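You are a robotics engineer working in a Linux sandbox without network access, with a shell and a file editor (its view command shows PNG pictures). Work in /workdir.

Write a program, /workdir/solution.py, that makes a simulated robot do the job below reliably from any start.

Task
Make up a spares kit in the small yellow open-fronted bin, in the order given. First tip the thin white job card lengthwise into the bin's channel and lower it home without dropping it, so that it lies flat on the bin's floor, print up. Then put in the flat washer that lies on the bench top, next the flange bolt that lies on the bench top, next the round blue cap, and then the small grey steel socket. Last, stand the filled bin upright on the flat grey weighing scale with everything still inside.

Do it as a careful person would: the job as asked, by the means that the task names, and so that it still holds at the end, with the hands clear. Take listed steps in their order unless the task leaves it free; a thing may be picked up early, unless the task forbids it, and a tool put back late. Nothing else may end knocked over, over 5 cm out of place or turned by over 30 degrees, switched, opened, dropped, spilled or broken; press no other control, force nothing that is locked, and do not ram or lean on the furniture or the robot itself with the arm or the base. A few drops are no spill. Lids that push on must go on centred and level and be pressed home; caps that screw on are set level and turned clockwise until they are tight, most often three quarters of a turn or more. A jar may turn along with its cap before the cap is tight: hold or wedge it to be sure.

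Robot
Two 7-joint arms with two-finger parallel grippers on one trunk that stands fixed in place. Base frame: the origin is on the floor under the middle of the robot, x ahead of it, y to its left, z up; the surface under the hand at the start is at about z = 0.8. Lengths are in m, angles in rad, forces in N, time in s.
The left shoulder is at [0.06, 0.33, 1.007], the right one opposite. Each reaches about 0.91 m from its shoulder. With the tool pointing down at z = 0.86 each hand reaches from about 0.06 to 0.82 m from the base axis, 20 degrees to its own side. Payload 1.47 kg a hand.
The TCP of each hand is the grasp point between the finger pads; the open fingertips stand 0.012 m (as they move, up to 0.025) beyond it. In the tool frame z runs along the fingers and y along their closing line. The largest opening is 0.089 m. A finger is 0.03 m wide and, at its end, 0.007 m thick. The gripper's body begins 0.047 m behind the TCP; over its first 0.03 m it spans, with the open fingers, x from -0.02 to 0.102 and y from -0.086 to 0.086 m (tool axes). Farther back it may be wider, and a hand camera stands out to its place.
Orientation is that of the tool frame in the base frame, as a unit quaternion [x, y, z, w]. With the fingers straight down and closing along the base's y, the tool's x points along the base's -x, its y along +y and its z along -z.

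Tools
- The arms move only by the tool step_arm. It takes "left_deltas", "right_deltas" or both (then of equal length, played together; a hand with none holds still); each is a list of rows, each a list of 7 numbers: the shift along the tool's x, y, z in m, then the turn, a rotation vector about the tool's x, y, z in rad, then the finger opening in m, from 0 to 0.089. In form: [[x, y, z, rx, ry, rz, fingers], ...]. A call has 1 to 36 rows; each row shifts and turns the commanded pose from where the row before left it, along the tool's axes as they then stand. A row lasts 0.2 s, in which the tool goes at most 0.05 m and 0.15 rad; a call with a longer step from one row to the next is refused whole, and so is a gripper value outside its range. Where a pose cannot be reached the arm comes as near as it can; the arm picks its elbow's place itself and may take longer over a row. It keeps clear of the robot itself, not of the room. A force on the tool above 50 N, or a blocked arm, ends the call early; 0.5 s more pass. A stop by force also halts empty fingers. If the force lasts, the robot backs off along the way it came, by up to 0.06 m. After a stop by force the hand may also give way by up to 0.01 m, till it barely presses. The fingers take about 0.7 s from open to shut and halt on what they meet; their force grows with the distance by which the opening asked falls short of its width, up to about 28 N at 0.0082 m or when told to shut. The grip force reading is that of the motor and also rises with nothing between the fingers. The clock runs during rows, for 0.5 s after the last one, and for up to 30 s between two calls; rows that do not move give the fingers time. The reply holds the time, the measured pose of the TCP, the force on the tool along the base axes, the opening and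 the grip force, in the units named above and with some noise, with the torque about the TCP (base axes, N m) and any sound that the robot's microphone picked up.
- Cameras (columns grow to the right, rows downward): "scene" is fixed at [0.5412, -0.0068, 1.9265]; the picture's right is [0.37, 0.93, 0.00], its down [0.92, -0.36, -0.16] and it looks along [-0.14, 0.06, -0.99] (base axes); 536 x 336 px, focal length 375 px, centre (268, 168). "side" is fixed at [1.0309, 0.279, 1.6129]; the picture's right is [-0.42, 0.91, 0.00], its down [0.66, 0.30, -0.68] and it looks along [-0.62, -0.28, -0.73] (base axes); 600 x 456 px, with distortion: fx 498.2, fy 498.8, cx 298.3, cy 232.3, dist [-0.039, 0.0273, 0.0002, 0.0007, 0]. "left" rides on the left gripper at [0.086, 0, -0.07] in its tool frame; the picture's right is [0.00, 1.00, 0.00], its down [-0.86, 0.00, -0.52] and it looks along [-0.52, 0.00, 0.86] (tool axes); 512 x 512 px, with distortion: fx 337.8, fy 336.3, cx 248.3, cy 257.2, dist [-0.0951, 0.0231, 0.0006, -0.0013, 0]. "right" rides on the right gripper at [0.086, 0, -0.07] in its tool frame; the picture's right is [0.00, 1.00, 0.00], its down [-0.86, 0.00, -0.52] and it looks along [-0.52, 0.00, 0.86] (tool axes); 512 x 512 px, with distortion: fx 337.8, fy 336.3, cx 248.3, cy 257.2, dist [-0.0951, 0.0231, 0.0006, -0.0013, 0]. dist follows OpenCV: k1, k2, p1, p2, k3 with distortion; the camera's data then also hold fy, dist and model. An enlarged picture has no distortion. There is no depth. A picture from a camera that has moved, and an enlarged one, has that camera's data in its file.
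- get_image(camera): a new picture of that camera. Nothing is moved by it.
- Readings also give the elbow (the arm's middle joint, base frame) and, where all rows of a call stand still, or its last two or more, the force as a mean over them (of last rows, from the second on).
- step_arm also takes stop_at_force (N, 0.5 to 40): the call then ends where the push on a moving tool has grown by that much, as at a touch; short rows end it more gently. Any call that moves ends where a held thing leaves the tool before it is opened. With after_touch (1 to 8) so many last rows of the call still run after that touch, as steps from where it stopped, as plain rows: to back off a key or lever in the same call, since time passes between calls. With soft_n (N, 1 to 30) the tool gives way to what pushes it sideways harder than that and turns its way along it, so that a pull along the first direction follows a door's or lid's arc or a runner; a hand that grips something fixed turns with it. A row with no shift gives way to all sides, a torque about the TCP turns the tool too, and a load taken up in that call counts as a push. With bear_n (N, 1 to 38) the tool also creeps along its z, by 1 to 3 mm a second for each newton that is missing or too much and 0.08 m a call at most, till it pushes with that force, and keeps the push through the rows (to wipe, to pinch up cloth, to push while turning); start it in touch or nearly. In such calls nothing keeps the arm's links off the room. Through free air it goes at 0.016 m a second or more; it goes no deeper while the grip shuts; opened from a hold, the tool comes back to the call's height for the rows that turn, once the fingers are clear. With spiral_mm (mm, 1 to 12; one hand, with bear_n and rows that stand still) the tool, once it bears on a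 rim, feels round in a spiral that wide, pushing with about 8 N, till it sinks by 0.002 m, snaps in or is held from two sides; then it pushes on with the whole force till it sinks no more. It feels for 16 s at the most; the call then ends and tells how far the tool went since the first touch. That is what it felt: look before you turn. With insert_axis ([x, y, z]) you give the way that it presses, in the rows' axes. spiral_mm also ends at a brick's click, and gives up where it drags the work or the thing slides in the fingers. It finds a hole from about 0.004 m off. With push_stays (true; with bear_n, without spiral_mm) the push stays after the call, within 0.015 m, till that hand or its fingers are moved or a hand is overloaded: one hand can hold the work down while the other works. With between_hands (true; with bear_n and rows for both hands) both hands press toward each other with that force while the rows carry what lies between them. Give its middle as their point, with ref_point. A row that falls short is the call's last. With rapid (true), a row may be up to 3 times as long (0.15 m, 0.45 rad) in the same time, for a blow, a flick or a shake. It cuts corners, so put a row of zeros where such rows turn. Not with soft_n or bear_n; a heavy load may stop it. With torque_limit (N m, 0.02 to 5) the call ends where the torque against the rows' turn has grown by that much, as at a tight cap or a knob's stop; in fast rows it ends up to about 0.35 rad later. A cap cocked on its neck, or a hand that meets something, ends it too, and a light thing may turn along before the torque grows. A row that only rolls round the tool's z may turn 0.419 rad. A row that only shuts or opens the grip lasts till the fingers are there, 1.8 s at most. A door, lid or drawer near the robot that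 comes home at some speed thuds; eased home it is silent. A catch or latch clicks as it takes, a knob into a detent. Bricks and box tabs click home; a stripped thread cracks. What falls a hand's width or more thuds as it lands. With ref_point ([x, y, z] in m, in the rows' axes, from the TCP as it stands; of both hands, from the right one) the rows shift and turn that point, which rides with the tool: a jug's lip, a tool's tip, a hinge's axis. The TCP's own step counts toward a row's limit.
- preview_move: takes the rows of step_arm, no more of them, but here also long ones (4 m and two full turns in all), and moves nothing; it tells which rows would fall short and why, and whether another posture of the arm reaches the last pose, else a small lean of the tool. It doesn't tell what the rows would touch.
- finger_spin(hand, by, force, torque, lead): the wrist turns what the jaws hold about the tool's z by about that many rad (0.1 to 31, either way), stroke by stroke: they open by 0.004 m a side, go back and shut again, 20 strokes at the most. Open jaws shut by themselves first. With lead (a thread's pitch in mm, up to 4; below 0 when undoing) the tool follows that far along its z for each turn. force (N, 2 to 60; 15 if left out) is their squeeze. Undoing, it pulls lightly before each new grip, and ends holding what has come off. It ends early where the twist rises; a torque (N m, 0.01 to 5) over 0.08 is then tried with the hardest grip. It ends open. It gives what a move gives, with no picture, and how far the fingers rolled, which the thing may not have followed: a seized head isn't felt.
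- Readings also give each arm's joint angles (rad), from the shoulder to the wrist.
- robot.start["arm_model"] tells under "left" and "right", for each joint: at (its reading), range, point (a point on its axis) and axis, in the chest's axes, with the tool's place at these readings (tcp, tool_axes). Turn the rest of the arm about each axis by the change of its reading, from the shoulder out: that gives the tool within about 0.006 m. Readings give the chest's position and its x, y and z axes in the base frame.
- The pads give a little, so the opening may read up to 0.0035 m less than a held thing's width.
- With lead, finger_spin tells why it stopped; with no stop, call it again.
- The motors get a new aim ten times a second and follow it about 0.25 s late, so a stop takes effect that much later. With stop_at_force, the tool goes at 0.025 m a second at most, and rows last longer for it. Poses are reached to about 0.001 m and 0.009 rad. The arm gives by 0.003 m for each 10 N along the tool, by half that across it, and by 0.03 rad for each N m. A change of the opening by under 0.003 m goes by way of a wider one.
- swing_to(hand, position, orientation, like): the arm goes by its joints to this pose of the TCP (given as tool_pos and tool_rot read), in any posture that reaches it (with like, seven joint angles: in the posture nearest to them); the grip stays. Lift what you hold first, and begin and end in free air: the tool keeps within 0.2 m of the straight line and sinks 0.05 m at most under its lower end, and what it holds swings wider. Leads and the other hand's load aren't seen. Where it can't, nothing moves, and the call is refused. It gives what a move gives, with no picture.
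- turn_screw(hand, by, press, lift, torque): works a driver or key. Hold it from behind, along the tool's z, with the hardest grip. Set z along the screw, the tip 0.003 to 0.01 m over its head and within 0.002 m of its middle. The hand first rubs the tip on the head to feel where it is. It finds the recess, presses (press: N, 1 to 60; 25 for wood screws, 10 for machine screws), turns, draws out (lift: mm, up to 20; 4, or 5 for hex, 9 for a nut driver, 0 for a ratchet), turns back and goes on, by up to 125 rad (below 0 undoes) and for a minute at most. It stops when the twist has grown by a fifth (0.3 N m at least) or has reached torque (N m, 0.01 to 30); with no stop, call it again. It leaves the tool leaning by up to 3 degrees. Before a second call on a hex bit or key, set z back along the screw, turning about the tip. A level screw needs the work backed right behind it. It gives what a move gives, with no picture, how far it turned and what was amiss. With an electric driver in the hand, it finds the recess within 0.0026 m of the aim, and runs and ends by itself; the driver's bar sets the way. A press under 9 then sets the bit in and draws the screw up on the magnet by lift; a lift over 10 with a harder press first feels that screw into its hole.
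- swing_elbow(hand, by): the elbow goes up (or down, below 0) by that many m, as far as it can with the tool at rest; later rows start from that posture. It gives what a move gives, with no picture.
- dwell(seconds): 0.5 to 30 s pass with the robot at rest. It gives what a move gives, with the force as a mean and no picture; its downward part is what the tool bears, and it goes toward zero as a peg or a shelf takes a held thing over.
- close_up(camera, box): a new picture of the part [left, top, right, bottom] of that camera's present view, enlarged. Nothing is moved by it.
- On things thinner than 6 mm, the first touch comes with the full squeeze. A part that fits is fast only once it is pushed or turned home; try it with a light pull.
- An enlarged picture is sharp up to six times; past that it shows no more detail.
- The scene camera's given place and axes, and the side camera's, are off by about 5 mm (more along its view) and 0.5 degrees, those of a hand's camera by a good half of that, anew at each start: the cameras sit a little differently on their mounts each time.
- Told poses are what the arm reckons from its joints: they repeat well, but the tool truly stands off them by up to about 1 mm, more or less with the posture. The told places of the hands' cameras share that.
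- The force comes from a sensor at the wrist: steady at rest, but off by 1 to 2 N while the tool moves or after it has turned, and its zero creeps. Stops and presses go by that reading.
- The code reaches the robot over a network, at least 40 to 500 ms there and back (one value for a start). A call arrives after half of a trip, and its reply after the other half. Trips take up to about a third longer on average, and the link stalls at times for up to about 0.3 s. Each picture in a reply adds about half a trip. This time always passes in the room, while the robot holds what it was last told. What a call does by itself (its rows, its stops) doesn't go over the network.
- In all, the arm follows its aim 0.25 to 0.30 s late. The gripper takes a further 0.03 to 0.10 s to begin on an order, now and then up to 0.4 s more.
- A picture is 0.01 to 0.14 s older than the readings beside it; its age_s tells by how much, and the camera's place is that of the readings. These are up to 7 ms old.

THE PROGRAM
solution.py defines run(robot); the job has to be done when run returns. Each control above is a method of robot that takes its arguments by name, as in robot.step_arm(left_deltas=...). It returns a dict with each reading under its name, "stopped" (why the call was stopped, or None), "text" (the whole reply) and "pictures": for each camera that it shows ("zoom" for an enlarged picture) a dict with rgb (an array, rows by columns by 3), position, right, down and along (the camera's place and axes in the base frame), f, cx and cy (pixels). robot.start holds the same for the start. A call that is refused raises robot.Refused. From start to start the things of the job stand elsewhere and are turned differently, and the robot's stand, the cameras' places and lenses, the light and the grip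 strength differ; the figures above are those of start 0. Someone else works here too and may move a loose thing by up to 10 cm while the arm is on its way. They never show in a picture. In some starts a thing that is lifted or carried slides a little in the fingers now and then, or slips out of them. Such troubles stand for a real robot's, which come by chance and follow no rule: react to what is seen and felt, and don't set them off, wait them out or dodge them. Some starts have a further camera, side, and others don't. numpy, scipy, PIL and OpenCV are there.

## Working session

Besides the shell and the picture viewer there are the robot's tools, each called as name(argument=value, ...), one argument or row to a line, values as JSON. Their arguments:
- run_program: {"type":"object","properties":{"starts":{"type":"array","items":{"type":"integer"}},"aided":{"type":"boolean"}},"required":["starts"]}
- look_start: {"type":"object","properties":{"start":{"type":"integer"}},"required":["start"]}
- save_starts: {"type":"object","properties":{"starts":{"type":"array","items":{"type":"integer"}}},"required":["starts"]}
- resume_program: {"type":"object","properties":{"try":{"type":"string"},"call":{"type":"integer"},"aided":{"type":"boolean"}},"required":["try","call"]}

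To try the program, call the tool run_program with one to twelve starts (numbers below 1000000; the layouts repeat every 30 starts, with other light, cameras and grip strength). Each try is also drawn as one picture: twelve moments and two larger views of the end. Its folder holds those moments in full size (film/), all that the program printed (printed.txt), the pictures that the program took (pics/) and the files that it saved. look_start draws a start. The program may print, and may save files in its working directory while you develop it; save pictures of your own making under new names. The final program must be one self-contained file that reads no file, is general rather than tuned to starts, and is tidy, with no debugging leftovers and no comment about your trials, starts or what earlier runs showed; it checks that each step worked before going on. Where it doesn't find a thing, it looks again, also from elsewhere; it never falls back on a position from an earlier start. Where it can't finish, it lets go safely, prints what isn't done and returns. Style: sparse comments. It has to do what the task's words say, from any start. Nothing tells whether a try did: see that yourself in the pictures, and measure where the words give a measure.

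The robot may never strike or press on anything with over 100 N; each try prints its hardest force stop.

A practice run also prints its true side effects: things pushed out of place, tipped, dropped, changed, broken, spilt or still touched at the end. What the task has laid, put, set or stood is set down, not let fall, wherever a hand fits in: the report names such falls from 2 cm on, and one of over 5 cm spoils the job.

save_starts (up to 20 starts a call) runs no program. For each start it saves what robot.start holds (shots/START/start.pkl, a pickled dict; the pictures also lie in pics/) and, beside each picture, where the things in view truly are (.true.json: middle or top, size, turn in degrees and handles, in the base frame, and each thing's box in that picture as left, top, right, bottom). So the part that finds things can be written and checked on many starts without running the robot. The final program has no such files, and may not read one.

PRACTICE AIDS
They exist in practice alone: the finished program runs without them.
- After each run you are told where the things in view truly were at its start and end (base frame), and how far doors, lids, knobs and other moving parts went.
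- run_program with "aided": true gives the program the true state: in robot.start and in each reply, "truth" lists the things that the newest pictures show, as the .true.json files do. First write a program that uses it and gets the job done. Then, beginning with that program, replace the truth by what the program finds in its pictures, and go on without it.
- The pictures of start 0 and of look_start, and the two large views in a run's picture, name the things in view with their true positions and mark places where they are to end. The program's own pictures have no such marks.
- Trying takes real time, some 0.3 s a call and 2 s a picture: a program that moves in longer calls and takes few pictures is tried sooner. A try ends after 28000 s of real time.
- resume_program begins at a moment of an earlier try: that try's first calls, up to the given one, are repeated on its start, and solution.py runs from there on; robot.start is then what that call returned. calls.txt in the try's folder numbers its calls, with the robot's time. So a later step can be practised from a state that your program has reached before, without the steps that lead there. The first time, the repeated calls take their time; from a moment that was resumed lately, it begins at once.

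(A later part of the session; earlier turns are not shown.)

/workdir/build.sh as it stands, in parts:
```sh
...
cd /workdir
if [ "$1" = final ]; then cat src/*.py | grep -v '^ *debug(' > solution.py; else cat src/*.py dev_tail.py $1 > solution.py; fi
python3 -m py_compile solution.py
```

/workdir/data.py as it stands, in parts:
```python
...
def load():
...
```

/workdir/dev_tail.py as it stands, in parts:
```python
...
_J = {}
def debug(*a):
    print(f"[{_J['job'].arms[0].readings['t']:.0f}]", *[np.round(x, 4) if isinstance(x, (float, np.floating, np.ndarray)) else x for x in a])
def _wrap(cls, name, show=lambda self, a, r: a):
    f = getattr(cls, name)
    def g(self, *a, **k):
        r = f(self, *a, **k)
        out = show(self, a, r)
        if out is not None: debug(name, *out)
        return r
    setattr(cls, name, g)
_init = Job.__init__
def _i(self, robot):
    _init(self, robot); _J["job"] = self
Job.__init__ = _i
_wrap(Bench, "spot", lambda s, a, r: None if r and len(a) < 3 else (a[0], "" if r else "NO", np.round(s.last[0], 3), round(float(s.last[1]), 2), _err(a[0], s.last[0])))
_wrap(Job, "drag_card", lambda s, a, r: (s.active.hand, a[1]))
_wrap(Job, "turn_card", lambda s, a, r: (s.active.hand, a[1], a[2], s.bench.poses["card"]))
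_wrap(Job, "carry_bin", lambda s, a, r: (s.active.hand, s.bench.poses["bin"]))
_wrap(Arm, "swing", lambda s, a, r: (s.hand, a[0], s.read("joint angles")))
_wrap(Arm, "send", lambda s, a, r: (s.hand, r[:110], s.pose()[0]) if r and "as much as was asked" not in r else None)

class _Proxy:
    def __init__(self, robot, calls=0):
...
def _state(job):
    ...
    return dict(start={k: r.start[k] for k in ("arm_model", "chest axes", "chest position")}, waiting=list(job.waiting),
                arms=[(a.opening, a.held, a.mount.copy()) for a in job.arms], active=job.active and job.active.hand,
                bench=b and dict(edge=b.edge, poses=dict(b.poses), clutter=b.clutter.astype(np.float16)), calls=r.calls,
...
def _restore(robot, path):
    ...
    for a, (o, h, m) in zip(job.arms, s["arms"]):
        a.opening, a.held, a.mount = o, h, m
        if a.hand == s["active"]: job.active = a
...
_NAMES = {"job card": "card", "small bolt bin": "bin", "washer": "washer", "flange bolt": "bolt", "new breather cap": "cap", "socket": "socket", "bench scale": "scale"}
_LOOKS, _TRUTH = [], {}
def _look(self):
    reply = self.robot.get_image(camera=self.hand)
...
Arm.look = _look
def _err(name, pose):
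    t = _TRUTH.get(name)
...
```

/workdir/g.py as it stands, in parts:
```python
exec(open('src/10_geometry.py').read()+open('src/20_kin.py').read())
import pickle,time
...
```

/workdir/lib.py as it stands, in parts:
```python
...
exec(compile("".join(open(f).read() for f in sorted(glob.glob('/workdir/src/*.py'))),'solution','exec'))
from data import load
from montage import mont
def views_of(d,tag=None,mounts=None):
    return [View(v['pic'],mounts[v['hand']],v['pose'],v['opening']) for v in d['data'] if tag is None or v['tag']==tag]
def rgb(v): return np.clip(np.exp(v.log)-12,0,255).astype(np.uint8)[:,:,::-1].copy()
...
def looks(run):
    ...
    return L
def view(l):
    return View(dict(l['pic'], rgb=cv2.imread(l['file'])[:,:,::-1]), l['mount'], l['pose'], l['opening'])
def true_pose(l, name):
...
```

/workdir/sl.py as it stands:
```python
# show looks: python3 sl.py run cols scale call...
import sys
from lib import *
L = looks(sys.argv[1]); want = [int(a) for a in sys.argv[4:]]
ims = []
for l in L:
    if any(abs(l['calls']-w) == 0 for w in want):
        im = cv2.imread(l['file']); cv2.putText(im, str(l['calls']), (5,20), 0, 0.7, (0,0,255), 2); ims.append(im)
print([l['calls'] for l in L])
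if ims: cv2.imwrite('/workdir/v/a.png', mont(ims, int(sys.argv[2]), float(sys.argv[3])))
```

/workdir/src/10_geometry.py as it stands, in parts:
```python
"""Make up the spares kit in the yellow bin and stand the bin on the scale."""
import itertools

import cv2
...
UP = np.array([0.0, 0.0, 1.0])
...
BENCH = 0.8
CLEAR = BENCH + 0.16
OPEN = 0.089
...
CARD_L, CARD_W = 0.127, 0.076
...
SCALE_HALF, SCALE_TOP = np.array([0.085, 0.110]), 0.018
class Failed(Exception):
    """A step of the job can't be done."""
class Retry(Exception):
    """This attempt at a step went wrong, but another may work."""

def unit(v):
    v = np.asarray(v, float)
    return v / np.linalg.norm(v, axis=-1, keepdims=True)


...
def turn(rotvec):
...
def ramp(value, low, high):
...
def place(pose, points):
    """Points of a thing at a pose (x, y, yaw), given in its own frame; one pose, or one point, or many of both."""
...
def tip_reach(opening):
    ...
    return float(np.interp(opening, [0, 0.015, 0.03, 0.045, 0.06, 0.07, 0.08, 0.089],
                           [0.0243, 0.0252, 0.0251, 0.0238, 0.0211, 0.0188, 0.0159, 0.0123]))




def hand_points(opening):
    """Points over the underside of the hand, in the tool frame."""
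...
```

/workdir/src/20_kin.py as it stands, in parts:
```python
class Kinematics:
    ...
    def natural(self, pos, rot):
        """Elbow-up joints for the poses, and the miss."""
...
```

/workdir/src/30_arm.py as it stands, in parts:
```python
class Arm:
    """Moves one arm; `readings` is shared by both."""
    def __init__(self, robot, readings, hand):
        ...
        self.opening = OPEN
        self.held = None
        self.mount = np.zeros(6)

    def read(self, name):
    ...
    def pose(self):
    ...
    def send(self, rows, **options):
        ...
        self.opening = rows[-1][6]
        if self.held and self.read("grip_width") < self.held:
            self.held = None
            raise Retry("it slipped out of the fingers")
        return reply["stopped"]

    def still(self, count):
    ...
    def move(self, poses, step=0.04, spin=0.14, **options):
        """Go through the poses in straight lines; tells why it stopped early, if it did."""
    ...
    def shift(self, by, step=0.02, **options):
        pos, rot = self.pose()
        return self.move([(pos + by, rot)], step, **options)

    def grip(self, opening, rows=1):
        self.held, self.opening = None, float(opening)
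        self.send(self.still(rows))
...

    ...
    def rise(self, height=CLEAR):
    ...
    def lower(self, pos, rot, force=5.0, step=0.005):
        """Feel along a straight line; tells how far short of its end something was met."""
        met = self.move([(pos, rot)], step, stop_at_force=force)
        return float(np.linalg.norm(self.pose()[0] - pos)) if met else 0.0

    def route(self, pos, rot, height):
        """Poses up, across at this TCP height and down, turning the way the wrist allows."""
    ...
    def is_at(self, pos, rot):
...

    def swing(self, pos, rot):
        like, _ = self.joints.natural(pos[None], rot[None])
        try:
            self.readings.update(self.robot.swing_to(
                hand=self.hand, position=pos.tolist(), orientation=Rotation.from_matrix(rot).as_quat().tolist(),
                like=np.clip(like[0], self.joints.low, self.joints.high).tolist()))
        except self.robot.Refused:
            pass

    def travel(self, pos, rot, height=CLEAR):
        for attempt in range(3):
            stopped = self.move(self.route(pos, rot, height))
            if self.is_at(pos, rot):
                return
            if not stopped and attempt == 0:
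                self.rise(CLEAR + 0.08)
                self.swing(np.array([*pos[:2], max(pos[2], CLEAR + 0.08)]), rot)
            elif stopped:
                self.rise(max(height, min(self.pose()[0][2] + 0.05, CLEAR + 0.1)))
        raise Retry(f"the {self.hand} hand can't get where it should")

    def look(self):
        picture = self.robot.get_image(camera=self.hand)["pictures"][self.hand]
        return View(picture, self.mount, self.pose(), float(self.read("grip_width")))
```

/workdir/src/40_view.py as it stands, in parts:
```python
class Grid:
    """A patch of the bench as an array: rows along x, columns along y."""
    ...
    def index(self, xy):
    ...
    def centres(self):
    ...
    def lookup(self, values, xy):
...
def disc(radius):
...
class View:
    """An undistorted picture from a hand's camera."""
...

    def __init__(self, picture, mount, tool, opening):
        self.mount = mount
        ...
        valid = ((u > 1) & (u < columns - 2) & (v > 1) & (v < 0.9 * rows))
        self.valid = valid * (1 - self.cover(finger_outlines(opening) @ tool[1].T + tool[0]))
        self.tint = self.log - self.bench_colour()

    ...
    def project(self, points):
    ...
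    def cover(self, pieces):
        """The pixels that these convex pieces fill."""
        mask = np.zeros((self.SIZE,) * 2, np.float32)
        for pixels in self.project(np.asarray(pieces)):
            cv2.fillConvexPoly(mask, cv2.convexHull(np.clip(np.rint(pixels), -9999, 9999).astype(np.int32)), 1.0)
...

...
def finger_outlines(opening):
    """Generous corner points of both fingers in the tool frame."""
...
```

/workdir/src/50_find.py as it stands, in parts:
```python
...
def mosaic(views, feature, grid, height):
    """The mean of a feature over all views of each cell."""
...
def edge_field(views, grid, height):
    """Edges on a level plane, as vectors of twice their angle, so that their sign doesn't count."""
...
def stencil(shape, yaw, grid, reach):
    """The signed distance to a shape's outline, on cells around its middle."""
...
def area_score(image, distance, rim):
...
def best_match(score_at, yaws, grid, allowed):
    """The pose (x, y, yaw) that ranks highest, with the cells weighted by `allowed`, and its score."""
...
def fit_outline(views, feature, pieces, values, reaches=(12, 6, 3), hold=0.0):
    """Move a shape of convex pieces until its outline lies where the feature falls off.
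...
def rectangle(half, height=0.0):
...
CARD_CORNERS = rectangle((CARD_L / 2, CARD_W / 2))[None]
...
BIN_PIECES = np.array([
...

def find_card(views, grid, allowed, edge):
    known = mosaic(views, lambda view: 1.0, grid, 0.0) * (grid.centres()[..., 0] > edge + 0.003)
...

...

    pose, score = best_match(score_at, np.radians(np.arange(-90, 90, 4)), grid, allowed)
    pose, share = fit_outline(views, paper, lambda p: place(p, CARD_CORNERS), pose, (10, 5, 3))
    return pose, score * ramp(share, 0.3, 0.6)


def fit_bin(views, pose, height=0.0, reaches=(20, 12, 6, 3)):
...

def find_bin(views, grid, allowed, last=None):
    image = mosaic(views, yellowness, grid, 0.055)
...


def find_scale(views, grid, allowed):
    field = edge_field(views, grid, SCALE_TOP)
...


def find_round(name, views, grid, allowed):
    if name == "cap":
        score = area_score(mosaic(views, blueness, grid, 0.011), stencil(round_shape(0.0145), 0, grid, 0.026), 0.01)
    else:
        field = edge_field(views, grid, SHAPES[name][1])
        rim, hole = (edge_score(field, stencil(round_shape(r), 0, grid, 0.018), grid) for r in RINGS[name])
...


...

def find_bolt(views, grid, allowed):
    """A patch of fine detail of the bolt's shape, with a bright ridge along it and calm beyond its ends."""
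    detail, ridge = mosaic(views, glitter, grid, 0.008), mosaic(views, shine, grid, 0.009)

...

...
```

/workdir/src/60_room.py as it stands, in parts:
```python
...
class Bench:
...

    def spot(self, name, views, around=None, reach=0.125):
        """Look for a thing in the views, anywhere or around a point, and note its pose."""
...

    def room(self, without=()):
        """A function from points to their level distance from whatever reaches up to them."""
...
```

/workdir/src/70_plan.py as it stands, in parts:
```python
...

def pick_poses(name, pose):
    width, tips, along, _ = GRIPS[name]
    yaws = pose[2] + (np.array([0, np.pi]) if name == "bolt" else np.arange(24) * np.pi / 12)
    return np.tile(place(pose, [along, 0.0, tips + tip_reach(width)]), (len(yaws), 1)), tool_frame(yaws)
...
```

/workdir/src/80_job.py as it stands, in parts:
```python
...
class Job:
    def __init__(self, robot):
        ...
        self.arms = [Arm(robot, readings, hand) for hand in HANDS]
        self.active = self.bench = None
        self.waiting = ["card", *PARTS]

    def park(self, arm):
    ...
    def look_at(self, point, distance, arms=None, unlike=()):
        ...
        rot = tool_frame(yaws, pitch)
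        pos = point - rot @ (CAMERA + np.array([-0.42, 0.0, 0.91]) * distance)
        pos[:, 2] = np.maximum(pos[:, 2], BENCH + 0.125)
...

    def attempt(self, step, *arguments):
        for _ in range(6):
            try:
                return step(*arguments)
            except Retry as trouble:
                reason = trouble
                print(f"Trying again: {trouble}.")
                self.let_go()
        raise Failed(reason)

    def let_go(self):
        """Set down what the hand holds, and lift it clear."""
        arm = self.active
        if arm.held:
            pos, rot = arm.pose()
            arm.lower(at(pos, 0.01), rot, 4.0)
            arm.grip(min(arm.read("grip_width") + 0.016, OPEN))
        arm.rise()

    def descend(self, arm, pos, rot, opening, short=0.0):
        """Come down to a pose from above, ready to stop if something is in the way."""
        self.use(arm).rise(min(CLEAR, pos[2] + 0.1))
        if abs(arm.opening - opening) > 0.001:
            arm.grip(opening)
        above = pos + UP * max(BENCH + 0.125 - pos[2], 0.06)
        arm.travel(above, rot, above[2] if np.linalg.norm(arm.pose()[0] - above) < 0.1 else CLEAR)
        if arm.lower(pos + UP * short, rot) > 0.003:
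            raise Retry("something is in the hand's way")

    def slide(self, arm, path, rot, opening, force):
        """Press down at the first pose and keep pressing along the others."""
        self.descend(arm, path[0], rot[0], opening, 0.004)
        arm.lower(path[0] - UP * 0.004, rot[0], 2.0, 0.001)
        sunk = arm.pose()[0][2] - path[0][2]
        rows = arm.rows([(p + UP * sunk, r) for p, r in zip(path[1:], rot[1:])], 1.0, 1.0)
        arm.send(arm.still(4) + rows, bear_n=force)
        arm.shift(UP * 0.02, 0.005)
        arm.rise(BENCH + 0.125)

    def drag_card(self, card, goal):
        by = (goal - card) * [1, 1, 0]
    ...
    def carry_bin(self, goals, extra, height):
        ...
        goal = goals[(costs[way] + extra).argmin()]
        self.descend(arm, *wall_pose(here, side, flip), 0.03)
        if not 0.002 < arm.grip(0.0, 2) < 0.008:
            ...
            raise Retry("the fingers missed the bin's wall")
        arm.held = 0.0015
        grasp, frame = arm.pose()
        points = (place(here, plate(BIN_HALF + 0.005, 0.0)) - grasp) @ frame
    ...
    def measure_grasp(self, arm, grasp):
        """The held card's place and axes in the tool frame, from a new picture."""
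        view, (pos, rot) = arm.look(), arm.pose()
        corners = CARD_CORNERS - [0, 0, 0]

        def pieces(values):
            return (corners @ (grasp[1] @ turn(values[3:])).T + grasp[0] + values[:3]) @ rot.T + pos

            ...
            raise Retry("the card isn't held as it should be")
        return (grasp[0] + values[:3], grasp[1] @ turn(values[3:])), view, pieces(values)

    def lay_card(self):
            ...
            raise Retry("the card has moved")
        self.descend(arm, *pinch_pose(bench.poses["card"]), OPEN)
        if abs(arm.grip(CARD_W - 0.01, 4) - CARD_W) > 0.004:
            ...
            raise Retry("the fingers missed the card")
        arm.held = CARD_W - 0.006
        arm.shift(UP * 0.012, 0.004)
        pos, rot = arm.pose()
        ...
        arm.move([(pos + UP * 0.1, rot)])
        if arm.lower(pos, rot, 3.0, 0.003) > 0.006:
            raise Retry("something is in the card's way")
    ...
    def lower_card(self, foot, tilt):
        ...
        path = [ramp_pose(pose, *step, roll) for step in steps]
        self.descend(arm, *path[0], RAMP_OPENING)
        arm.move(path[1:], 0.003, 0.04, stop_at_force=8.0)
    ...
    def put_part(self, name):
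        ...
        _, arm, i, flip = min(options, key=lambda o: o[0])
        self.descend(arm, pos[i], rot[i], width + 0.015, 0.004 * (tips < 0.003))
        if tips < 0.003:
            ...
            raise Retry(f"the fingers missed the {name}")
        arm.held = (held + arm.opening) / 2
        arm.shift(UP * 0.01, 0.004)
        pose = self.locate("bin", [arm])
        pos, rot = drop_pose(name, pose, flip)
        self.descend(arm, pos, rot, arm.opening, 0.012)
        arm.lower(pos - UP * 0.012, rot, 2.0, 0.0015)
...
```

```bash
cd /workdir; python3 - <<'EOF'
def sub(p, pairs):
    s=open(p).read()
    for a,b in pairs:
        assert s.count(a)==1, (p, a, s.count(a))
        s=s.replace(a,b)
    open(p,'w').write(s)
sub('src/10_geometry.py', [("import itertools\n","import collections\nimport itertools\n"),
 ('''

def unit(v):''','''

# What a hand holds: the opening below which it is lost, its outline in the tool frame, and where it was taken.
Load = collections.namedtuple("Load", "name width outline origin")


def unit(v):'''),
 ("0.0123]))\n\n\n\n\n","0.0123]))\n\n\n")])
sub('src/30_arm.py', [
('''        if self.held and self.read("grip_width") < self.held:
            self.held = None
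            raise Retry("it slipped out of the fingers")
        return reply["stopped"]
''','''        self.check_load()
        return reply["stopped"]

    def check_load(self):
        if self.load and self.read("grip_width") < self.load.width:
            raise Retry(f"the {self.load.name} slipped out of the fingers")

    def take(self, name, outline):
        pos, rot = self.pose()
        self.load = Load(name, (self.read("grip_width") + self.opening) / 2, (outline - pos) @ rot, (pos, rot))
'''),
("        self.held = None\n        self.mount","        self.load = None\n        self.mount"),
("self.held, self.opening = None, float(opening)","self.load, self.opening = None, float(opening)"),
('''        met = self.move([(pos, rot)], step, stop_at_force=force)
        return float(np.linalg.norm(self.pose()[0] - pos)) if met else 0.0
''','''        short = np.inf
        while self.move([(pos, rot)], step, stop_at_force=force):
            before, short = short, float(np.linalg.norm(self.pose()[0] - pos))
            # The force reading drifts, so a touch counts only when it comes twice.
            if short > before - 0.001:
                return short
            step = min(step, 0.002)
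        return 0.0
'''),
('''    def swing(self, pos, rot):
        like, _ = self.joints.natural(pos[None], rot[None])
        try:
            self.readings.update(self.robot.swing_to(
                hand=self.hand, position=pos.tolist(), orientation=Rotation.from_matrix(rot).as_quat().tolist(),
                like=np.clip(like[0], self.joints.low, self.joints.high).tolist()))
        except self.robot.Refused:
            pass

    def travel(self, pos, rot, height=CLEAR):
        for attempt in range(3):
            stopped = self.move(self.route(pos, rot, height))
            if self.is_at(pos, rot):
                return
            if not stopped and attempt == 0:
                self.rise(CLEAR + 0.08)
                self.swing(np.array([*pos[:2], max(pos[2], CLEAR + 0.08)]), rot)
            elif stopped:
                self.rise(max(height, min(self.pose()[0][2] + 0.05, CLEAR + 0.1)))
        raise Retry(f"the {self.hand} hand can't get where it should")
''','''    def straighten(self, pos, rot):
        """Take the elbow-up posture at this pose; straight moves let the elbow wander off."""
        like = np.clip(self.joints.natural(pos[None], rot[None])[0][0], self.joints.low, self.joints.high)
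        if np.abs(like - self.read("joint angles")).max() > 0.3 or not self.is_at(pos, rot):
            try:
                self.readings.update(self.robot.swing_to(hand=self.hand, position=pos.tolist(), like=like.tolist(),
                                                         orientation=Rotation.from_matrix(rot).as_quat().tolist()))
            except self.robot.Refused:
                self.readings.update(self.robot.swing_elbow(hand=self.hand, by=0.2))
            self.check_load()

    def travel(self, pos, rot, height=CLEAR):
        level = self.load and self.load.name == "bin"
        for _ in range(3):
            *across, goal = self.route(pos, rot, height)
            if not self.move(across) and across[-1][0][2] >= CLEAR and not level:
                self.straighten(*across[-1])
            if self.is_at(*across[-1]) and not self.is_at(*goal):
                self.move([goal])
            if self.is_at(*goal):
                return
            height = max(height, CLEAR) + 0.03
        raise Retry(f"the {self.hand} hand can't get where it should")
'''),
('''        return View(picture, self.mount, self.pose(), float(self.read("grip_width")))''',
'''        pos, rot = self.pose()
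        view = View(picture, self.mount)
        view.hide(finger_outlines(float(self.read("grip_width"))) @ rot.T + pos)
        return view'''),
])
EOF
```

```text
(no output)
```

```bash
cd /workdir; cat > ed.py <<'EOF'
def sub(p, pairs):
    p = '/workdir/' + p
    s=open(p).read()
    for a,b in pairs:
        assert s.count(a)==1, (p, a, s.count(a))
        s=s.replace(a,b)
    open(p,'w').write(s)
def between(p, a, b, new):
    """replace from the start of a up to (not including) b"""
    p = '/workdir/' + p
    s=open(p).read()
    assert s.count(a)==1, (a, s.count(a))
    i=s.index(a); j=len(s) if b is None else s.index(b, i+len(a))
    open(p,'w').write(s[:i]+new+s[j:])
EOF
python3 - <<'EOF'
from ed import *
between('src/30_arm.py', "    def look(self):", None, '''    def look(self, past_load=True):
        picture = self.robot.get_image(camera=self.hand)["pictures"][self.hand]
        pos, rot = self.pose()
        hidden = [*finger_outlines(float(self.read("grip_width")))]
        if self.load and past_load:
            hidden.append(self.load.outline)
        return View(picture, self.mount, [piece @ rot.T + pos for piece in hidden])
''')
sub('src/40_view.py', [("def __init__(self, picture, mount, tool, opening):","def __init__(self, picture, mount, hidden):"),
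 ("self.cover(finger_outlines(opening) @ tool[1].T + tool[0])","self.cover(hidden)"),
 ("for pixels in self.project(np.asarray(pieces)):","for pixels in map(self.project, pieces):")])
between('src/50_find.py', "def find_bin(", "def find_scale", '''def find_bin(views, grid, allowed, last, height):
    image = np.uint8(mosaic(views, yellowness, grid, height + 0.055) > 0.5)
    for outline in cv2.findContours(cv2.morphologyEx(image, cv2.MORPH_OPEN, disc(1)), cv2.RETR_LIST, cv2.CHAIN_APPROX_SIMPLE)[0]:
        cv2.fillConvexPoly(image, cv2.convexHull(outline), 1)
    pose, score = best_match(lambda yaw: area_score(np.float32(image), stencil(bin_shape, yaw, grid, 0.125), 0.02),
                             np.radians(np.arange(0, 180, 6)), grid, allowed)
    guesses = [pose, pose + [0, 0, np.pi]]
    if last is not None and np.linalg.norm((last - pose)[:2]) < 0.025:
        guesses.append(last)
    fits = [fit_bin(views, guess, height) for guess in guesses]
    pose, share = max(fits, key=lambda f: f[1] + (0 if last is None else 0.1 * np.cos(f[0][2] - last[2])))
    return pose, share * ramp(score, 0.1, 0.3)


''')
sub('src/50_find.py', [("def find_round(name, views, grid, allowed):","def find_round(name, views, grid, allowed, floor):"),
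 ("mosaic(views, blueness, grid, 0.011)","mosaic(views, blueness, grid, floor + 0.011)"),
 ("edge_field(views, grid, SHAPES[name][1])","edge_field(views, grid, floor + SHAPES[name][1])"),
 ("def find_bolt(views, grid, allowed):","def find_bolt(views, grid, allowed, floor):"),
 ("mosaic(views, glitter, grid, 0.008), mosaic(views, shine, grid, 0.009)","mosaic(views, glitter, grid, floor + 0.008), mosaic(views, shine, grid, floor + 0.009)")])
between('src/60_room.py', "    def spot(self", "    def room(self", '''    def floor(self, xy):
        """The height of what a thing would rest on there."""
        return SCALE_TOP if "scale" in self.poses and self.distance("scale", xy) < 0 else 0.0

    def match(self, name, views, around=None, reach=0.125):
        """The thing's likeliest pose in the views, anywhere or around a point, and how like it that is."""
        cell = {"card": 0.003, "bin": 0.003, "scale": 0.002, "bolt": 0.002}.get(name, 0.001)
        margin = 0.15 if name not in PARTS else 0.045
        if around is None:
            grid, floor = Grid((self.edge - 0.06, -0.62), (self.edge + 0.52, 0.8), cell), 0.0
        else:
            grid = Grid(around[:2] - reach - margin, around[:2] + reach + margin, cell * (0.6 if name in PARTS else 1))
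            floor = self.floor(around)
        cells = grid.centres()
        allowed = np.float32(cells[..., 0] > self.edge)
        if around is not None:
            allowed *= np.linalg.norm(cells - around[:2], axis=-1) < reach
        if name == "card":
            return find_card(views, grid, allowed, self.edge)
        if name == "bin":
            return find_bin(views, grid, allowed, self.poses.get(name), floor)
        if name == "scale":
            return find_scale(views, grid, allowed)
        clear = cv2.distanceTransform(np.uint8(self.clutter < 0.015), cv2.DIST_L2, 5) * self.grid.cell
        allowed *= 0.5 + 0.5 * ramp(self.grid.lookup(clear, cells), 0.015, 0.045)
        for other in self.poses.keys() - {name, "card"}:
            allowed *= self.distance(other, cells) > 0.003
        return find_bolt(views, grid, allowed, floor) if name == "bolt" else find_round(name, views, grid, allowed, floor)

    def spot(self, name, views, *where):
        pose, score = self.match(name, views, *where)
        debug("spot", name, where, pose, score)
        if score > SIGHTING[name]:
            self.poses[name] = pose
        return score > SIGHTING[name]

    def still_there(self, name, view):
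        """Whether a picture from close by, which may show only a part of the thing, agrees with its pose."""
        last = self.poses[name]
        if name == "bin":
            pose, score = fit_bin([view], last, self.floor(last), (16, 8, 3))
        elif name == "card":
            pose, score = fit_card([view], last)
        else:
            pose, score = self.match(name, [view], last, 0.006)
        debug("still", name, (), pose, score)
        return score > 0.7 * SIGHTING[name] and np.linalg.norm((pose - last)[:2]) < 0.006

''')
sub('src/50_find.py', [("    pose, share = fit_outline(views, paper, lambda p: place(p, CARD_CORNERS), pose, (10, 5, 3))\n","    pose, share = fit_card(views, pose)\n"),
("def find_card(", '''def fit_card(views, pose):
    return fit_outline(views, paper, lambda p: place(p, CARD_CORNERS), pose, (10, 5, 3))


def find_card(''')])
J='src/80_job.py'
between(J, "    def attempt(self", "    def slide(self", '''    def attempt(self, step, *arguments):
        for _ in range(8):
            try:
                self.let_go()
                return step(*arguments)
            except Retry as trouble:
                reason = trouble
                print(f"Trying again: {trouble}.")
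        raise Failed(reason)

    def let_go(self):
        """Put back what the hand holds, or note where it was lost, and lift the hand clear."""
        arm = self.active
        if arm is None:
            return
        load = arm.load
        if load and arm.read("grip_width") < load.width:
            self.bench.poses[load.name] = np.r_[load.outline.mean(0) @ arm.pose()[1][:2].T + arm.pose()[0][:2],
                                                self.bench.poses[load.name][2]]
            arm.load = None
        elif load:
            pos, rot = load.origin
            arm.travel(pos + UP * 0.03, rot)
            arm.lower(pos - UP * 0.001, rot, 4.5, 0.002)
            arm.grip(min(arm.read("grip_width") + 0.016, OPEN), 2)
        arm.rise()

    def confirm(self, arm, name):
        """A last look on the way down; a place that was doubted and then found right isn't doubted again."""
        pose = self.bench.poses[name]
        if np.linalg.norm(pose[:2] - self.doubted) > 0.004 and not self.bench.still_there(name, arm.look()):
            self.doubted = pose[:2]
            raise Retry(f"the {name} isn't where it was")

    def descend(self, arm, name, pos, rot, opening, short=0.0):
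        """Come down to a pose at a thing, ready to stop if something is in the way."""
        self.use(arm).rise(min(CLEAR, pos[2] + 0.1))
        if abs(arm.opening - opening) > 0.001:
            arm.grip(opening)
        above = pos + UP * max(BENCH + 0.125 - pos[2], 0.06)
        arm.travel(above, rot)
        self.confirm(arm, name)
        if arm.lower(pos + UP * short, rot) > 0.003:
            raise Retry("something is in the hand's way")

''')
sub(J, [("self.active = self.bench = None\n","self.active = self.bench = None\n        self.doubted = np.zeros(2)\n"),
("self.descend(arm, path[0], rot[0], opening, 0.004)",'self.descend(arm, "card", path[0], rot[0], opening, 0.004)'),
("self.descend(arm, *wall_pose(here, side, flip), 0.03)",'self.descend(arm, "bin", *wall_pose(here, side, flip, self.bench.floor(here)), 0.03)'),
("        arm.held = 0.0015\n",'        arm.take("bin", place(here, BIN_PIECES.reshape(-1, 3) * 1.05) + UP * self.bench.floor(here))\n'),
('self.descend(arm, *pinch_pose(bench.poses["card"]), OPEN)','self.descend(arm, "card", *pinch_pose(bench.poses["card"]), OPEN)'),
("        arm.held = CARD_W - 0.006\n",'        arm.take("card", place(bench.poses["card"], CARD_CORNERS[0] * 1.1))\n'),
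("view, (pos, rot) = arm.look(), arm.pose()\n        corners = CARD_CORNERS - [0, 0, 0]\n","view, (pos, rot) = arm.look(past_load=False), arm.pose()\n"),
("return (corners @","return (CARD_CORNERS @"),
("return (grasp[0] + values[:3], grasp[1] @ turn(values[3:])), view, pieces(values)","return grasp[0] + values[:3], grasp[1] @ turn(values[3:])"),
("self.descend(arm, *path[0], RAMP_OPENING)",'self.descend(arm, "bin", *path[0], RAMP_OPENING)'),
("self.descend(arm, pos[i], rot[i], width","self.descend(arm, name, pos[i], rot[i], width"),
("        arm.held = (held + arm.opening) / 2\n","        arm.take(name, place(bench.poses[name], [rectangle(BULK[name], z) for z in (0.0, SHAPES[name][1])]).reshape(-1, 3))\n"),
("self.descend(arm, pos, rot, arm.opening, 0.012)",'self.descend(arm, "bin", pos, rot, arm.opening, 0.012)'),
("np.array([-0.42, 0.0, 0.91])","np.array([-0.35, 0.0, 0.94])"),
])
between(J, "        pos, rot = arm.pose()\n        arm.travel(np.array([bench.edge + 0.1", "        if arm.lower(pos, rot, 3.0", '''        pos, rot = arm.pose()
        arm.travel(np.array([bench.edge + 0.1, pos[1], CLEAR]), rot)
        grasp = self.measure_grasp(arm, CARD_GRASP)
        pos, rot = laying_pose(self.locate("bin", [arm]), grasp)
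        arm.travel(pos + UP * 0.11, rot, CLEAR + 0.01)
        self.confirm(arm, "bin")
        pos, rot = laying_pose(bench.poses["bin"], self.measure_grasp(arm, grasp))
        arm.move([(pos + UP * 0.1, rot)])
''')
sub('src/70_plan.py', [("\n\ndef pick_poses", '\nBULK = {"washer": (0.016, 0.016), "bolt": (0.03, 0.012), "cap": (0.016, 0.016), "socket": (0.012, 0.012)}\n\n\ndef pick_poses')])
between('dev_tail.py', "def debug(*a):", "def _wrap", '''def debug(*a):
    if a[0] in ("spot", "still"):
        a = (a[0], a[1], "far" if a[0] == "spot" and not a[2] else "", "" if a[4] > SIGHTING[a[1]] else "NO", np.round(a[3], 3), round(float(a[4]), 2), _err(a[1], a[3]))
    arm = _J['job'].arms[0]
    line = " ".join(str(x) for x in [f"[{arm.robot.calls}]", *[np.round(x, 4) if isinstance(x, (float, np.floating, np.ndarray)) else x for x in a]])
    _print("   #", line, file=open("log.txt", "a"))
    if a[0] in ("REFUSED", "!"): _print(line)
_print = print
def print(*a, **k):
    if k: return _print(*a, **k)
    debug("!", *a)
''')
between('dev_tail.py', '_wrap(Bench, "spot"', '_wrap(Job, "drag_card"', '')
between('dev_tail.py', '_wrap(Arm, "swing"', 'class _Proxy', '')
sub('dev_tail.py', [("a.opening, a.held, a.mount.copy()","a.opening, a.load and tuple(a.load), a.mount.copy()"),("a.opening, a.held, a.mount = o, h, m","a.opening, a.load, a.mount = o, h and Load(*h), m")])
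between('dev_tail.py', "def _look(self):", "def _err", '''_look0 = Arm.look
def _look(self, *a, **k):
    got = {}
    f = self.robot.get_image
    def g(**kk):
        got.update(f(**kk)); return got
    self.robot.get_image = g
    for _ in range(1): v = _look0(self, *a, **k)
    del self.robot.get_image
    for t in got.get("truth") or []:
        if t["name"] in _NAMES and "centre" in t:
            n = _NAMES[t["name"]]; old = _TRUTH.get(n); _TRUTH[n] = t
            if old and np.linalg.norm(np.subtract(old["centre"], t["centre"])) > 0.008: debug("  ~", n, old["centre"], "->", t["centre"], t["yaw"], t["tilt"])
    _LOOKS.append(dict(hand=self.hand, pose=self.pose(), opening=float(self.read("grip_width")), mount=self.mount, truth=dict(_TRUTH), calls=self.robot.calls, load=self.load and tuple(self.load), pic={k: v for k, v in got["pictures"][self.hand].items() if k != "rgb"}))
    pickle.dump(_LOOKS, open("looks.pkl", "wb"))
    return v
Arm.look = _look
''')
sub('lib.py', [("l['mount'], l['pose'], l['opening'])","l['mount'], [p @ l['pose'][1].T + l['pose'][0] for p in [*finger_outlines(l['opening'])] + ([l['load'][2]] if l.get('load') and past else [])])"),("def view(l):","def view(l, past=True):"),
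 ("View(v['pic'],mounts[v['hand']],v['pose'],v['opening'])","View(v['pic'],mounts[v['hand']],finger_outlines(v['opening']) @ v['pose'][1].T + v['pose'][0])"),
 ("from data import load","def debug(*a): pass\nfrom data import load")])
EOF
grep -n "held" src/*.py | head -20; ./build.sh
```

```text
src/80_job.py:231:        """The held card's place and axes in the tool frame, from a new picture."""
src/80_job.py:239:            raise Retry("the card isn't held as it should be")
src/80_job.py:356:            held = arm.nip(width + 0.001)
src/80_job.py:359:            held = arm.grip(width - 0.009, 3)
src/80_job.py:360:        debug(name, "held", held)
src/80_job.py:361:        if not arm.holds() or not -0.004 < held - width < (0.011 if name == "bolt" else 0.004):
```

run_program(
  starts=[49,35,43,47],
  aided=true,
)

```text
start 49: the program ran to its end; ended at 432 s after 226 calls; force stops 0; side effects: none; picture: runs/027_start49/film.png
truly, at the start (base frame, m): job card middle [0.405, 0.049, 0.8], turned -165.0 degrees; small bolt bin top [0.547, -0.074, 0.804], turned -174.0 degrees; washer middle [0.516, 0.132, 0.801], turned 51.0 degrees; flange bolt middle [0.374, -0.236, 0.808], turned 165.0 degrees; new breather cap middle [0.475, 0.282, 0.808], turned 34.0 degrees; socket middle [0.526, 0.069, 0.814], turned -74.0 degrees; small bolt bin middle [0.547, -0.072, 0.837], turned -174.0 degrees; bench scale middle [0.532, -0.313, 0.809], turned 4.0 degrees; bench scale tare button middle [0.593, -0.395, 0.819], slid to -0.0 (shut 0.0, open 0.002); rubber stamp middle [0.666, -0.35, 0.839], turned -90.0 degrees; sponge middle [0.7, -0.05, 0.816]; main battery pack middle [0.72, -0.51, 1.112], turned -90.0 degrees; cordless pulse nutrunner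 middle [0.72, -0.51, 0.979], turned -90.0 degrees
truly, at the end (base frame, m): job card middle [0.533, -0.322, 0.822], turned 83.0 degrees; small bolt bin top [0.534, -0.313, 0.822], turned 171.0 degrees; washer middle [0.558, -0.28, 0.823], turned 88.0 degrees; flange bolt middle [0.519, -0.324, 0.83], turned 81.0 degrees; new breather cap middle [0.52, -0.274, 0.83], turned 24.0 degrees; socket middle [0.557, -0.312, 0.836], turned -10.0 degrees; small bolt bin middle [0.534, -0.311, 0.855], turned 171.0 degrees; bench scale middle [0.532, -0.313, 0.809], turned 4.0 degrees; bench scale tare button middle [0.593, -0.395, 0.819], slid to -0.0 (shut 0.0, open 0.002); rubber stamp middle [0.666, -0.35, 0.839], turned -90.0 degrees; cordless pulse nutrunner middle [0.72, -0.51, 0.979], turned -90.0 degrees; main battery pack middle [0.72, -0.51, 1.112], turned -90.0 degrees; ink pad middle [0.806, -0.375, 0.808], turned -90.0 degrees; sponge middle [0.7, -0.05, 0.816]; spare battery pack middle [0.896, -0.27, 0.829], turned -82.0 degrees
truly, parts that move: bench scale tare button slides from 0 (shut) to 2 (open) mm: -0 at the start, -0 to -0 on the way, -0 at the end; left bench drawer slides from 0 (shut) to 380 (open) mm: 0 at the start, 0 to 0 on the way, 0 at the end

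start 35: the program ran to its end; ended at 713 s after 350 calls; force stops 0; side effects: none; picture: runs/027_start35/film.png
truly, at the start (base frame, m): job card middle [0.596, 0.353, 0.8], turned -126.0 degrees; small bolt bin top [0.642, 0.118, 0.804], turned 8.0 degrees; washer middle [0.531, -0.023, 0.801], turned 38.0 degrees; flange bolt middle [0.481, -0.115, 0.808], turned -61.0 degrees; new breather cap middle [0.553, 0.237, 0.808], turned 167.0 degrees; socket middle [0.509, 0.32, 0.814], turned -29.0 degrees; small bolt bin middle [0.642, 0.116, 0.837], turned 8.0 degrees; bench scale middle [0.512, -0.283, 0.809], turned 121.0 degrees; bench scale tare button middle [0.558, -0.192, 0.819], slid to -0.0 (shut 0.0, open 0.002)
truly, at the end (base frame, m): job card middle [0.523, -0.282, 0.822], turned -164.0 degrees; small bolt bin top [0.514, -0.282, 0.822], turned -73.0 degrees; washer middle [0.473, -0.276, 0.823], turned -133.0 degrees; flange bolt middle [0.533, -0.29, 0.83], turned -163.0 degrees; new breather cap middle [0.485, -0.311, 0.83], turned -14.0 degrees; socket middle [0.505, -0.263, 0.836], turned -73.0 degrees; small bolt bin middle [0.512, -0.282, 0.855], turned -73.0 degrees; bench scale middle [0.512, -0.283, 0.809], turned 121.0 degrees; bench scale tare button middle [0.558, -0.192, 0.819], slid to -0.0 (shut 0.0, open 0.002); rubber stamp middle [0.68, -0.286, 0.839], turned -90.0 degrees; cordless pulse nutrunner middle [0.77, -0.51, 0.979], turned -90.0 degrees; ink pad middle [0.82, -0.311, 0.808], turned -90.0 degrees; sponge middle [0.75, -0.05, 0.816]; spare battery pack middle [0.91, -0.206, 0.829], turned -82.0 degrees
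truly, parts that move: bench scale tare button slides from 0 (shut) to 2 (open) mm: -0 at the start, -0 to -0 on the way, -0 at the end; left bench drawer slides from 0 (shut) to 380 (open) mm: 0 at the start, 0 to 0 on the way, 0 at the end

start 43: the program ran to its end; ended at 525 s after 266 calls; force stops 0; side effects: none; picture: runs/027_start43/film.png
truly, at the start (base frame, m): job card middle [0.457, 0.27, 0.8], turned 177.0 degrees; small bolt bin top [0.408, 0.123, 0.804], turned -72.0 degrees; washer middle [0.474, -0.166, 0.801], turned 137.0 degrees; flange bolt middle [0.402, -0.192, 0.808], turned -36.0 degrees; new breather cap middle [0.539, 0.341, 0.808], turned -98.0 degrees; socket middle [0.526, 0.076, 0.814], turned 136.0 degrees; small bolt bin middle [0.406, 0.122, 0.837], turned -72.0 degrees; bench scale middle [0.393, -0.394, 0.809], turned -89.0 degrees; sponge middle [0.7, -0.05, 0.816]; rubber stamp middle [0.586, -0.35, 0.839], turned -90.0 degrees
truly, at the end (base frame, m): job card middle [0.381, -0.391, 0.822], turned -13.0 degrees; small bolt bin top [0.391, -0.393, 0.822], turned 77.0 degrees; washer middle [0.419, -0.423, 0.823], turned -165.0 degrees; flange bolt middle [0.381, -0.377, 0.83], turned -14.0 degrees; new breather cap middle [0.43, -0.382, 0.83], turned -51.0 degrees; socket middle [0.388, -0.416, 0.836], turned -164.0 degrees; small bolt bin middle [0.393, -0.394, 0.855], turned 77.0 degrees; bench scale middle [0.393, -0.394, 0.809], turned -89.0 degrees; bench scale tare button middle [0.308, -0.45, 0.819], slid to -0.0 (shut 0.0, open 0.002); rubber stamp middle [0.586, -0.35, 0.839], turned -90.0 degrees; ink pad middle [0.726, -0.375, 0.808], turned -90.0 degrees; cordless pulse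 nutrunner middle [0.72, -0.51, 0.979], turned -90.0 degrees
truly, parts that move: bench scale tare button slides from 0 (shut) to 2 (open) mm: -0 at the start, -0 to -0 on the way, -0 at the end; left bench drawer slides from 0 (shut) to 380 (open) mm: 0 at the start, 0 to 0 on the way, 0 at the end
[78] ! Trying again: the bin isn't where it was.

start 47: the program ran to its end; ended at 550 s after 243 calls; force stops 0; side effects: none; picture: runs/027_start47/film.png
truly, at the start (base frame, m): job card middle [0.393, 0.608, 0.8], turned -37.0 degrees; small bolt bin top [0.572, 0.382, 0.804], turned -48.0 degrees; washer middle [0.487, 0.031, 0.801], turned 14.0 degrees; flange bolt middle [0.471, 0.25, 0.808], turned 71.0 degrees; new breather cap middle [0.616, 0.178, 0.808], turned 77.0 degrees; socket middle [0.532, 0.546, 0.814], turned -92.0 degrees; small bolt bin middle [0.571, 0.381, 0.837], turned -48.0 degrees; bench scale middle [0.399, -0.139, 0.809], turned -109.0 degrees; bench scale tare button middle [0.3, -0.163, 0.819], slid to -0.0 (shut 0.0, open 0.002)
truly, at the end (base frame, m): job card middle [0.409, -0.146, 0.822], turned -34.0 degrees; small bolt bin top [0.401, -0.14, 0.822], turned -123.0 degrees; washer middle [0.382, -0.101, 0.823], turned -124.0 degrees; flange bolt middle [0.406, -0.159, 0.83], turned 147.0 degrees; new breather cap middle [0.361, -0.138, 0.83], turned 44.0 degrees; socket middle [0.411, -0.119, 0.836], turned -134.0 degrees; small bolt bin middle [0.399, -0.139, 0.855], turned -123.0 degrees; bench scale middle [0.399, -0.139, 0.809], turned -109.0 degrees; bench scale tare button middle [0.3, -0.163, 0.819], slid to -0.0 (shut 0.0, open 0.002); rubber stamp middle [0.63, -0.117, 0.839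], turned -90.0 degrees; sponge middle [0.7, 0.0, 0.816]; ink pad middle [0.77, -0.142, 0.808], turned -90.0 degrees
truly, parts that move: bench scale tare button slides from 0 (shut) to 2 (open) mm: -0 at the start, -0 to -0 on the way, -0 at the end; left bench drawer slides from 0 (shut) to 380 (open) mm: 0 at the start, 0 to 0 on the way, 0 at the end
```

```bash
cd /workdir
grep '#' runs/027_start43/log.txt | grep -v "far" | sed -n 1,32p | cut -c1-120; echo; grep '#' runs/027_start35/log.txt | grep -v "far\|spot\|still\|~" | cut -c1-120; grep -h "still" runs/027*/log.txt | awk '{print $4, $0}' | sort | awk '{n=$1; for(i=1;i<=NF;i++) if($i=="err") s[n]=s[n]" "$(i-1)} END{for(k in s) print k, s[k]}'
```

```text
   # [33] @ 33 put_card
   # [35] spot card   [ 0.457  0.27  -0.056] 0.91 err [0 0] -0d
   # [40] still card   [ 0.457  0.27  -0.056] 1.0 err [0 0] -0d
   # [46] drag_card left [ 0.3305  0.55   -0.0562]
   # [48]   ~ card [0.457, 0.27, 0.8] -> [0.422, 0.359, 0.8] 178.0 0
   # [48] spot card   [ 0.422  0.359 -0.044] 0.91 err [0 0] -1d
   # [52] still card   [ 0.422  0.359 -0.043] 1.0 err [0 0] -0d
   # [58] drag_card left [ 0.3305  0.5392 -0.044 ]
   # [60]   ~ card [0.422, 0.359, 0.8] -> [0.383, 0.446, 0.8] 178.0 0
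   # [60] spot card   [ 0.383  0.447 -0.027] 0.91 err [0 1] 0d
   # [63] still card   [ 0.383  0.447 -0.027] 1.0 err [0 1] 0d
   # [69] drag_card left [ 0.3305  0.5465 -0.0275]
   # [72]   ~ card [0.383, 0.446, 0.8] -> [0.333, 0.543, 0.8] 178.0 0
   # [72] spot card   [ 0.333  0.543 -0.028] 0.91 err [0 0] 0d
   # [75] spot bin   [0.406 0.123 5.022] 0.92 err [-2  0] -0d
   # [78]   ~ bin [0.406, 0.122, 0.837] -> [0.416, 0.08, 0.837] -71.0 0
   # [78] still bin  NO [0.391 0.159 5.031] 0.11 err [-27  79] -1d
   # [78] ! Trying again: the bin isn't where it was.
   # [79] @ 79 put_card
   # [82]   ~ bin [0.416, 0.08, 0.837] -> [0.425, 0.041, 0.837] -70.0 0
   # [82] spot card   [ 0.333  0.543 -0.029] 0.91 err [0 0] 0d
   # [85] spot bin  NO [0.405 0.098 5.05 ] 0.05 err [-21  56] -1d
   # [85] spot bin   [0.425 0.041 5.051] 0.98 err [-2  0] -1d
   # [88] spot bin   [0.426 0.041 5.053] 1.0 err [-1  0] -0d
   # [91] still bin   [0.426 0.041 5.052] 0.86 err [-1  0] -1d
   # [99] carry_bin left [0.3957 0.0414 6.1002]
   # [101]   ~ bin [0.425, 0.041, 0.837] -> [0.396, 0.04, 0.837] -10.0 0
   # [101] spot bin   [0.396 0.04  6.102] 0.89 err [ 0 -2] -0d
   # [104] spot card   [ 0.333  0.543 -0.029] 0.9 err [0 0] 0d
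   # [109] still card   [ 0.333  0.543 -0.028] 1.0 err [0 0] 0d
   # [114]   ~ card [0.333, 0.543, 0.8] -> [0.467, 0.543, 0.949] 178.0 1
   # [117]   ~ card [0.467, 0.543, 0.949] -> [0.396, -0.044, 0.989] 89.0 11

   # [32] @ 32 put_card
   # [45] drag_card left [0.617  0.3746 0.9482]
   # [57] turn_card left 1 -0.4751 [0.5868 0.4057 0.4751]
   # [68] turn_card left 1 -0.4323 [0.586 0.447 0.   ]
   # [80] drag_card left [0.3795 0.4854 0.0704]
   # [91] drag_card left [0.3795 0.4845 0.0844]
   # [102] drag_card left [0.3795 0.4852 0.0934]
   # [118] carry_bin left [ 0.552   0.1157 -1.4303]
   # [150] card in bin [ 0.0019  0.0185 -0.0063  0.3299] 0.9904
   # [166] card in bin [ 0.0026  0.0739 -0.0113  0.0082] 1.0
   # [166] @ 166 put_part washer
   # [180] washer held 0.026
   # [189] washer set at -0.0003
   # [194] @ 194 put_part bolt
   # [207] bolt held 0.01
   # [216] bolt set at -0.0015
   # [221] @ 221 put_part cap
   # [278] carry_bin left [0.5499 0.1274 5.2727]
   # [291] cap held 0.0276
   # [300] cap set at 0.0001
   # [305] @ 305 put_part socket
   # [316] socket held 0.0168
   # [325] socket set at -0.0002
   # [330] @ 330 weigh
   # [350] carry_bin right [ 0.5116 -0.2826  5.0091]
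socket  0.87 0.89 0.86 0.84
cap  0.93 0.94 0.94 0.94
washer  0.89 0.76 0.86 0.86
bin  0.9 0.84 0.86 0.83 0.73 0.97 0.7 0.71 0.63 0.84 0.76 0.76 0.83 0.77 0.82 0.68 0.89 0.81 0.72 0.83 0.97 0.8 0.88 0.89 0.87 0.84 0.97 0.76 0.77 0.11 0.6 0.6 0.86
card  1.0 1.0 1.0 1.0 1.0 1.0 1.0 1.0 1.0 1.0 1.0 1.0 1.0 1.0 1.0 1.0 1.0
bolt  1.04 0.99 0.99 0.97
```

```bash
cd /workdir; awk '/@ 221/,/cap held/' runs/027_start35/log.txt | grep '#' | cut -c1-120; python3 sl.py 027_start35 4 0.7 | cut -c1-600
```

```text
   # [221] @ 221 put_part cap
   # [223]   ~ bolt [0.57, 0.218, 0.908] -> [0.571, 0.22, 0.812] -133.0 1
   # [223] spot cap  NO [0.502 0.186 0.   ] -4.0 err [-21 -93]
   # [223] spot cap  NO [0.429 0.225 0.   ] 0.0 err [-94 -54]
   # [227] spot cap  NO [0.521 0.281 0.   ] 0.26 err [-2  2]
   # [261] spot bin far  [0.55  0.217 5.535] 0.89 err [-2 -1] 0d
   # [261] spot scale far  [ 0.511 -0.283  2.094] 0.86 err [-1  0] -1d
   # [261] spot cap far  [0.522 0.28  0.   ] 0.53 err [-1  1]
   # [261] spot socket far  [0.509 0.32  0.   ] 0.81 err [0 0]
   # [264] spot cap   [0.522 0.28  0.   ] 0.94 err [-1  1]
   # [266] spot bin   [0.55  0.217 5.534] 0.92 err [-1  0] 0d
   # [270] still bin   [0.55  0.218 5.534] 0.89 err [-1  0] 0d
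   # [278] carry_bin left [0.5499 0.1274 5.2727]
   # [280]   ~ card [0.558, 0.222, 0.804] -> [0.559, 0.132, 0.804] -148.0 0
   # [280]   ~ washer [0.512, 0.203, 0.805] -> [0.509, 0.124, 0.805] -118.0 0
   # [280]   ~ bolt [0.571, 0.22, 0.812] -> [0.571, 0.126, 0.812] -148.0 1
   # [280]   ~ bin [0.55, 0.216, 0.837] -> [0.549, 0.128, 0.837] -58.0 0
   # [280] spot bin   [0.549 0.129 5.272] 0.88 err [-2 -1] 0d
   # [283] spot cap   [0.522 0.28  0.   ] 0.97 err [0 1]
   # [288] still cap   [0.521 0.28  0.   ] 0.94 err [-1  1]
   # [291] cap held 0.0276
[5, 7, 10, 12, 15, 20, 22, 25, 27, 30, 32, 35, 39, 47, 51, 59, 62, 70, 74, 82, 85, 93, 96, 104, 106, 109, 121, 124, 130, 135, 138, 142, 143, 150, 154, 164, 166, 169, 173, 183, 186, 198, 202, 210, 213, 223, 225, 227, 233, 235, 238, 240, 243, 248, 250, 253, 255, 258, 261, 264, 266, 270, 280, 283, 288, 294, 297, 308, 313, 319, 322, 336, 338, 342]
```

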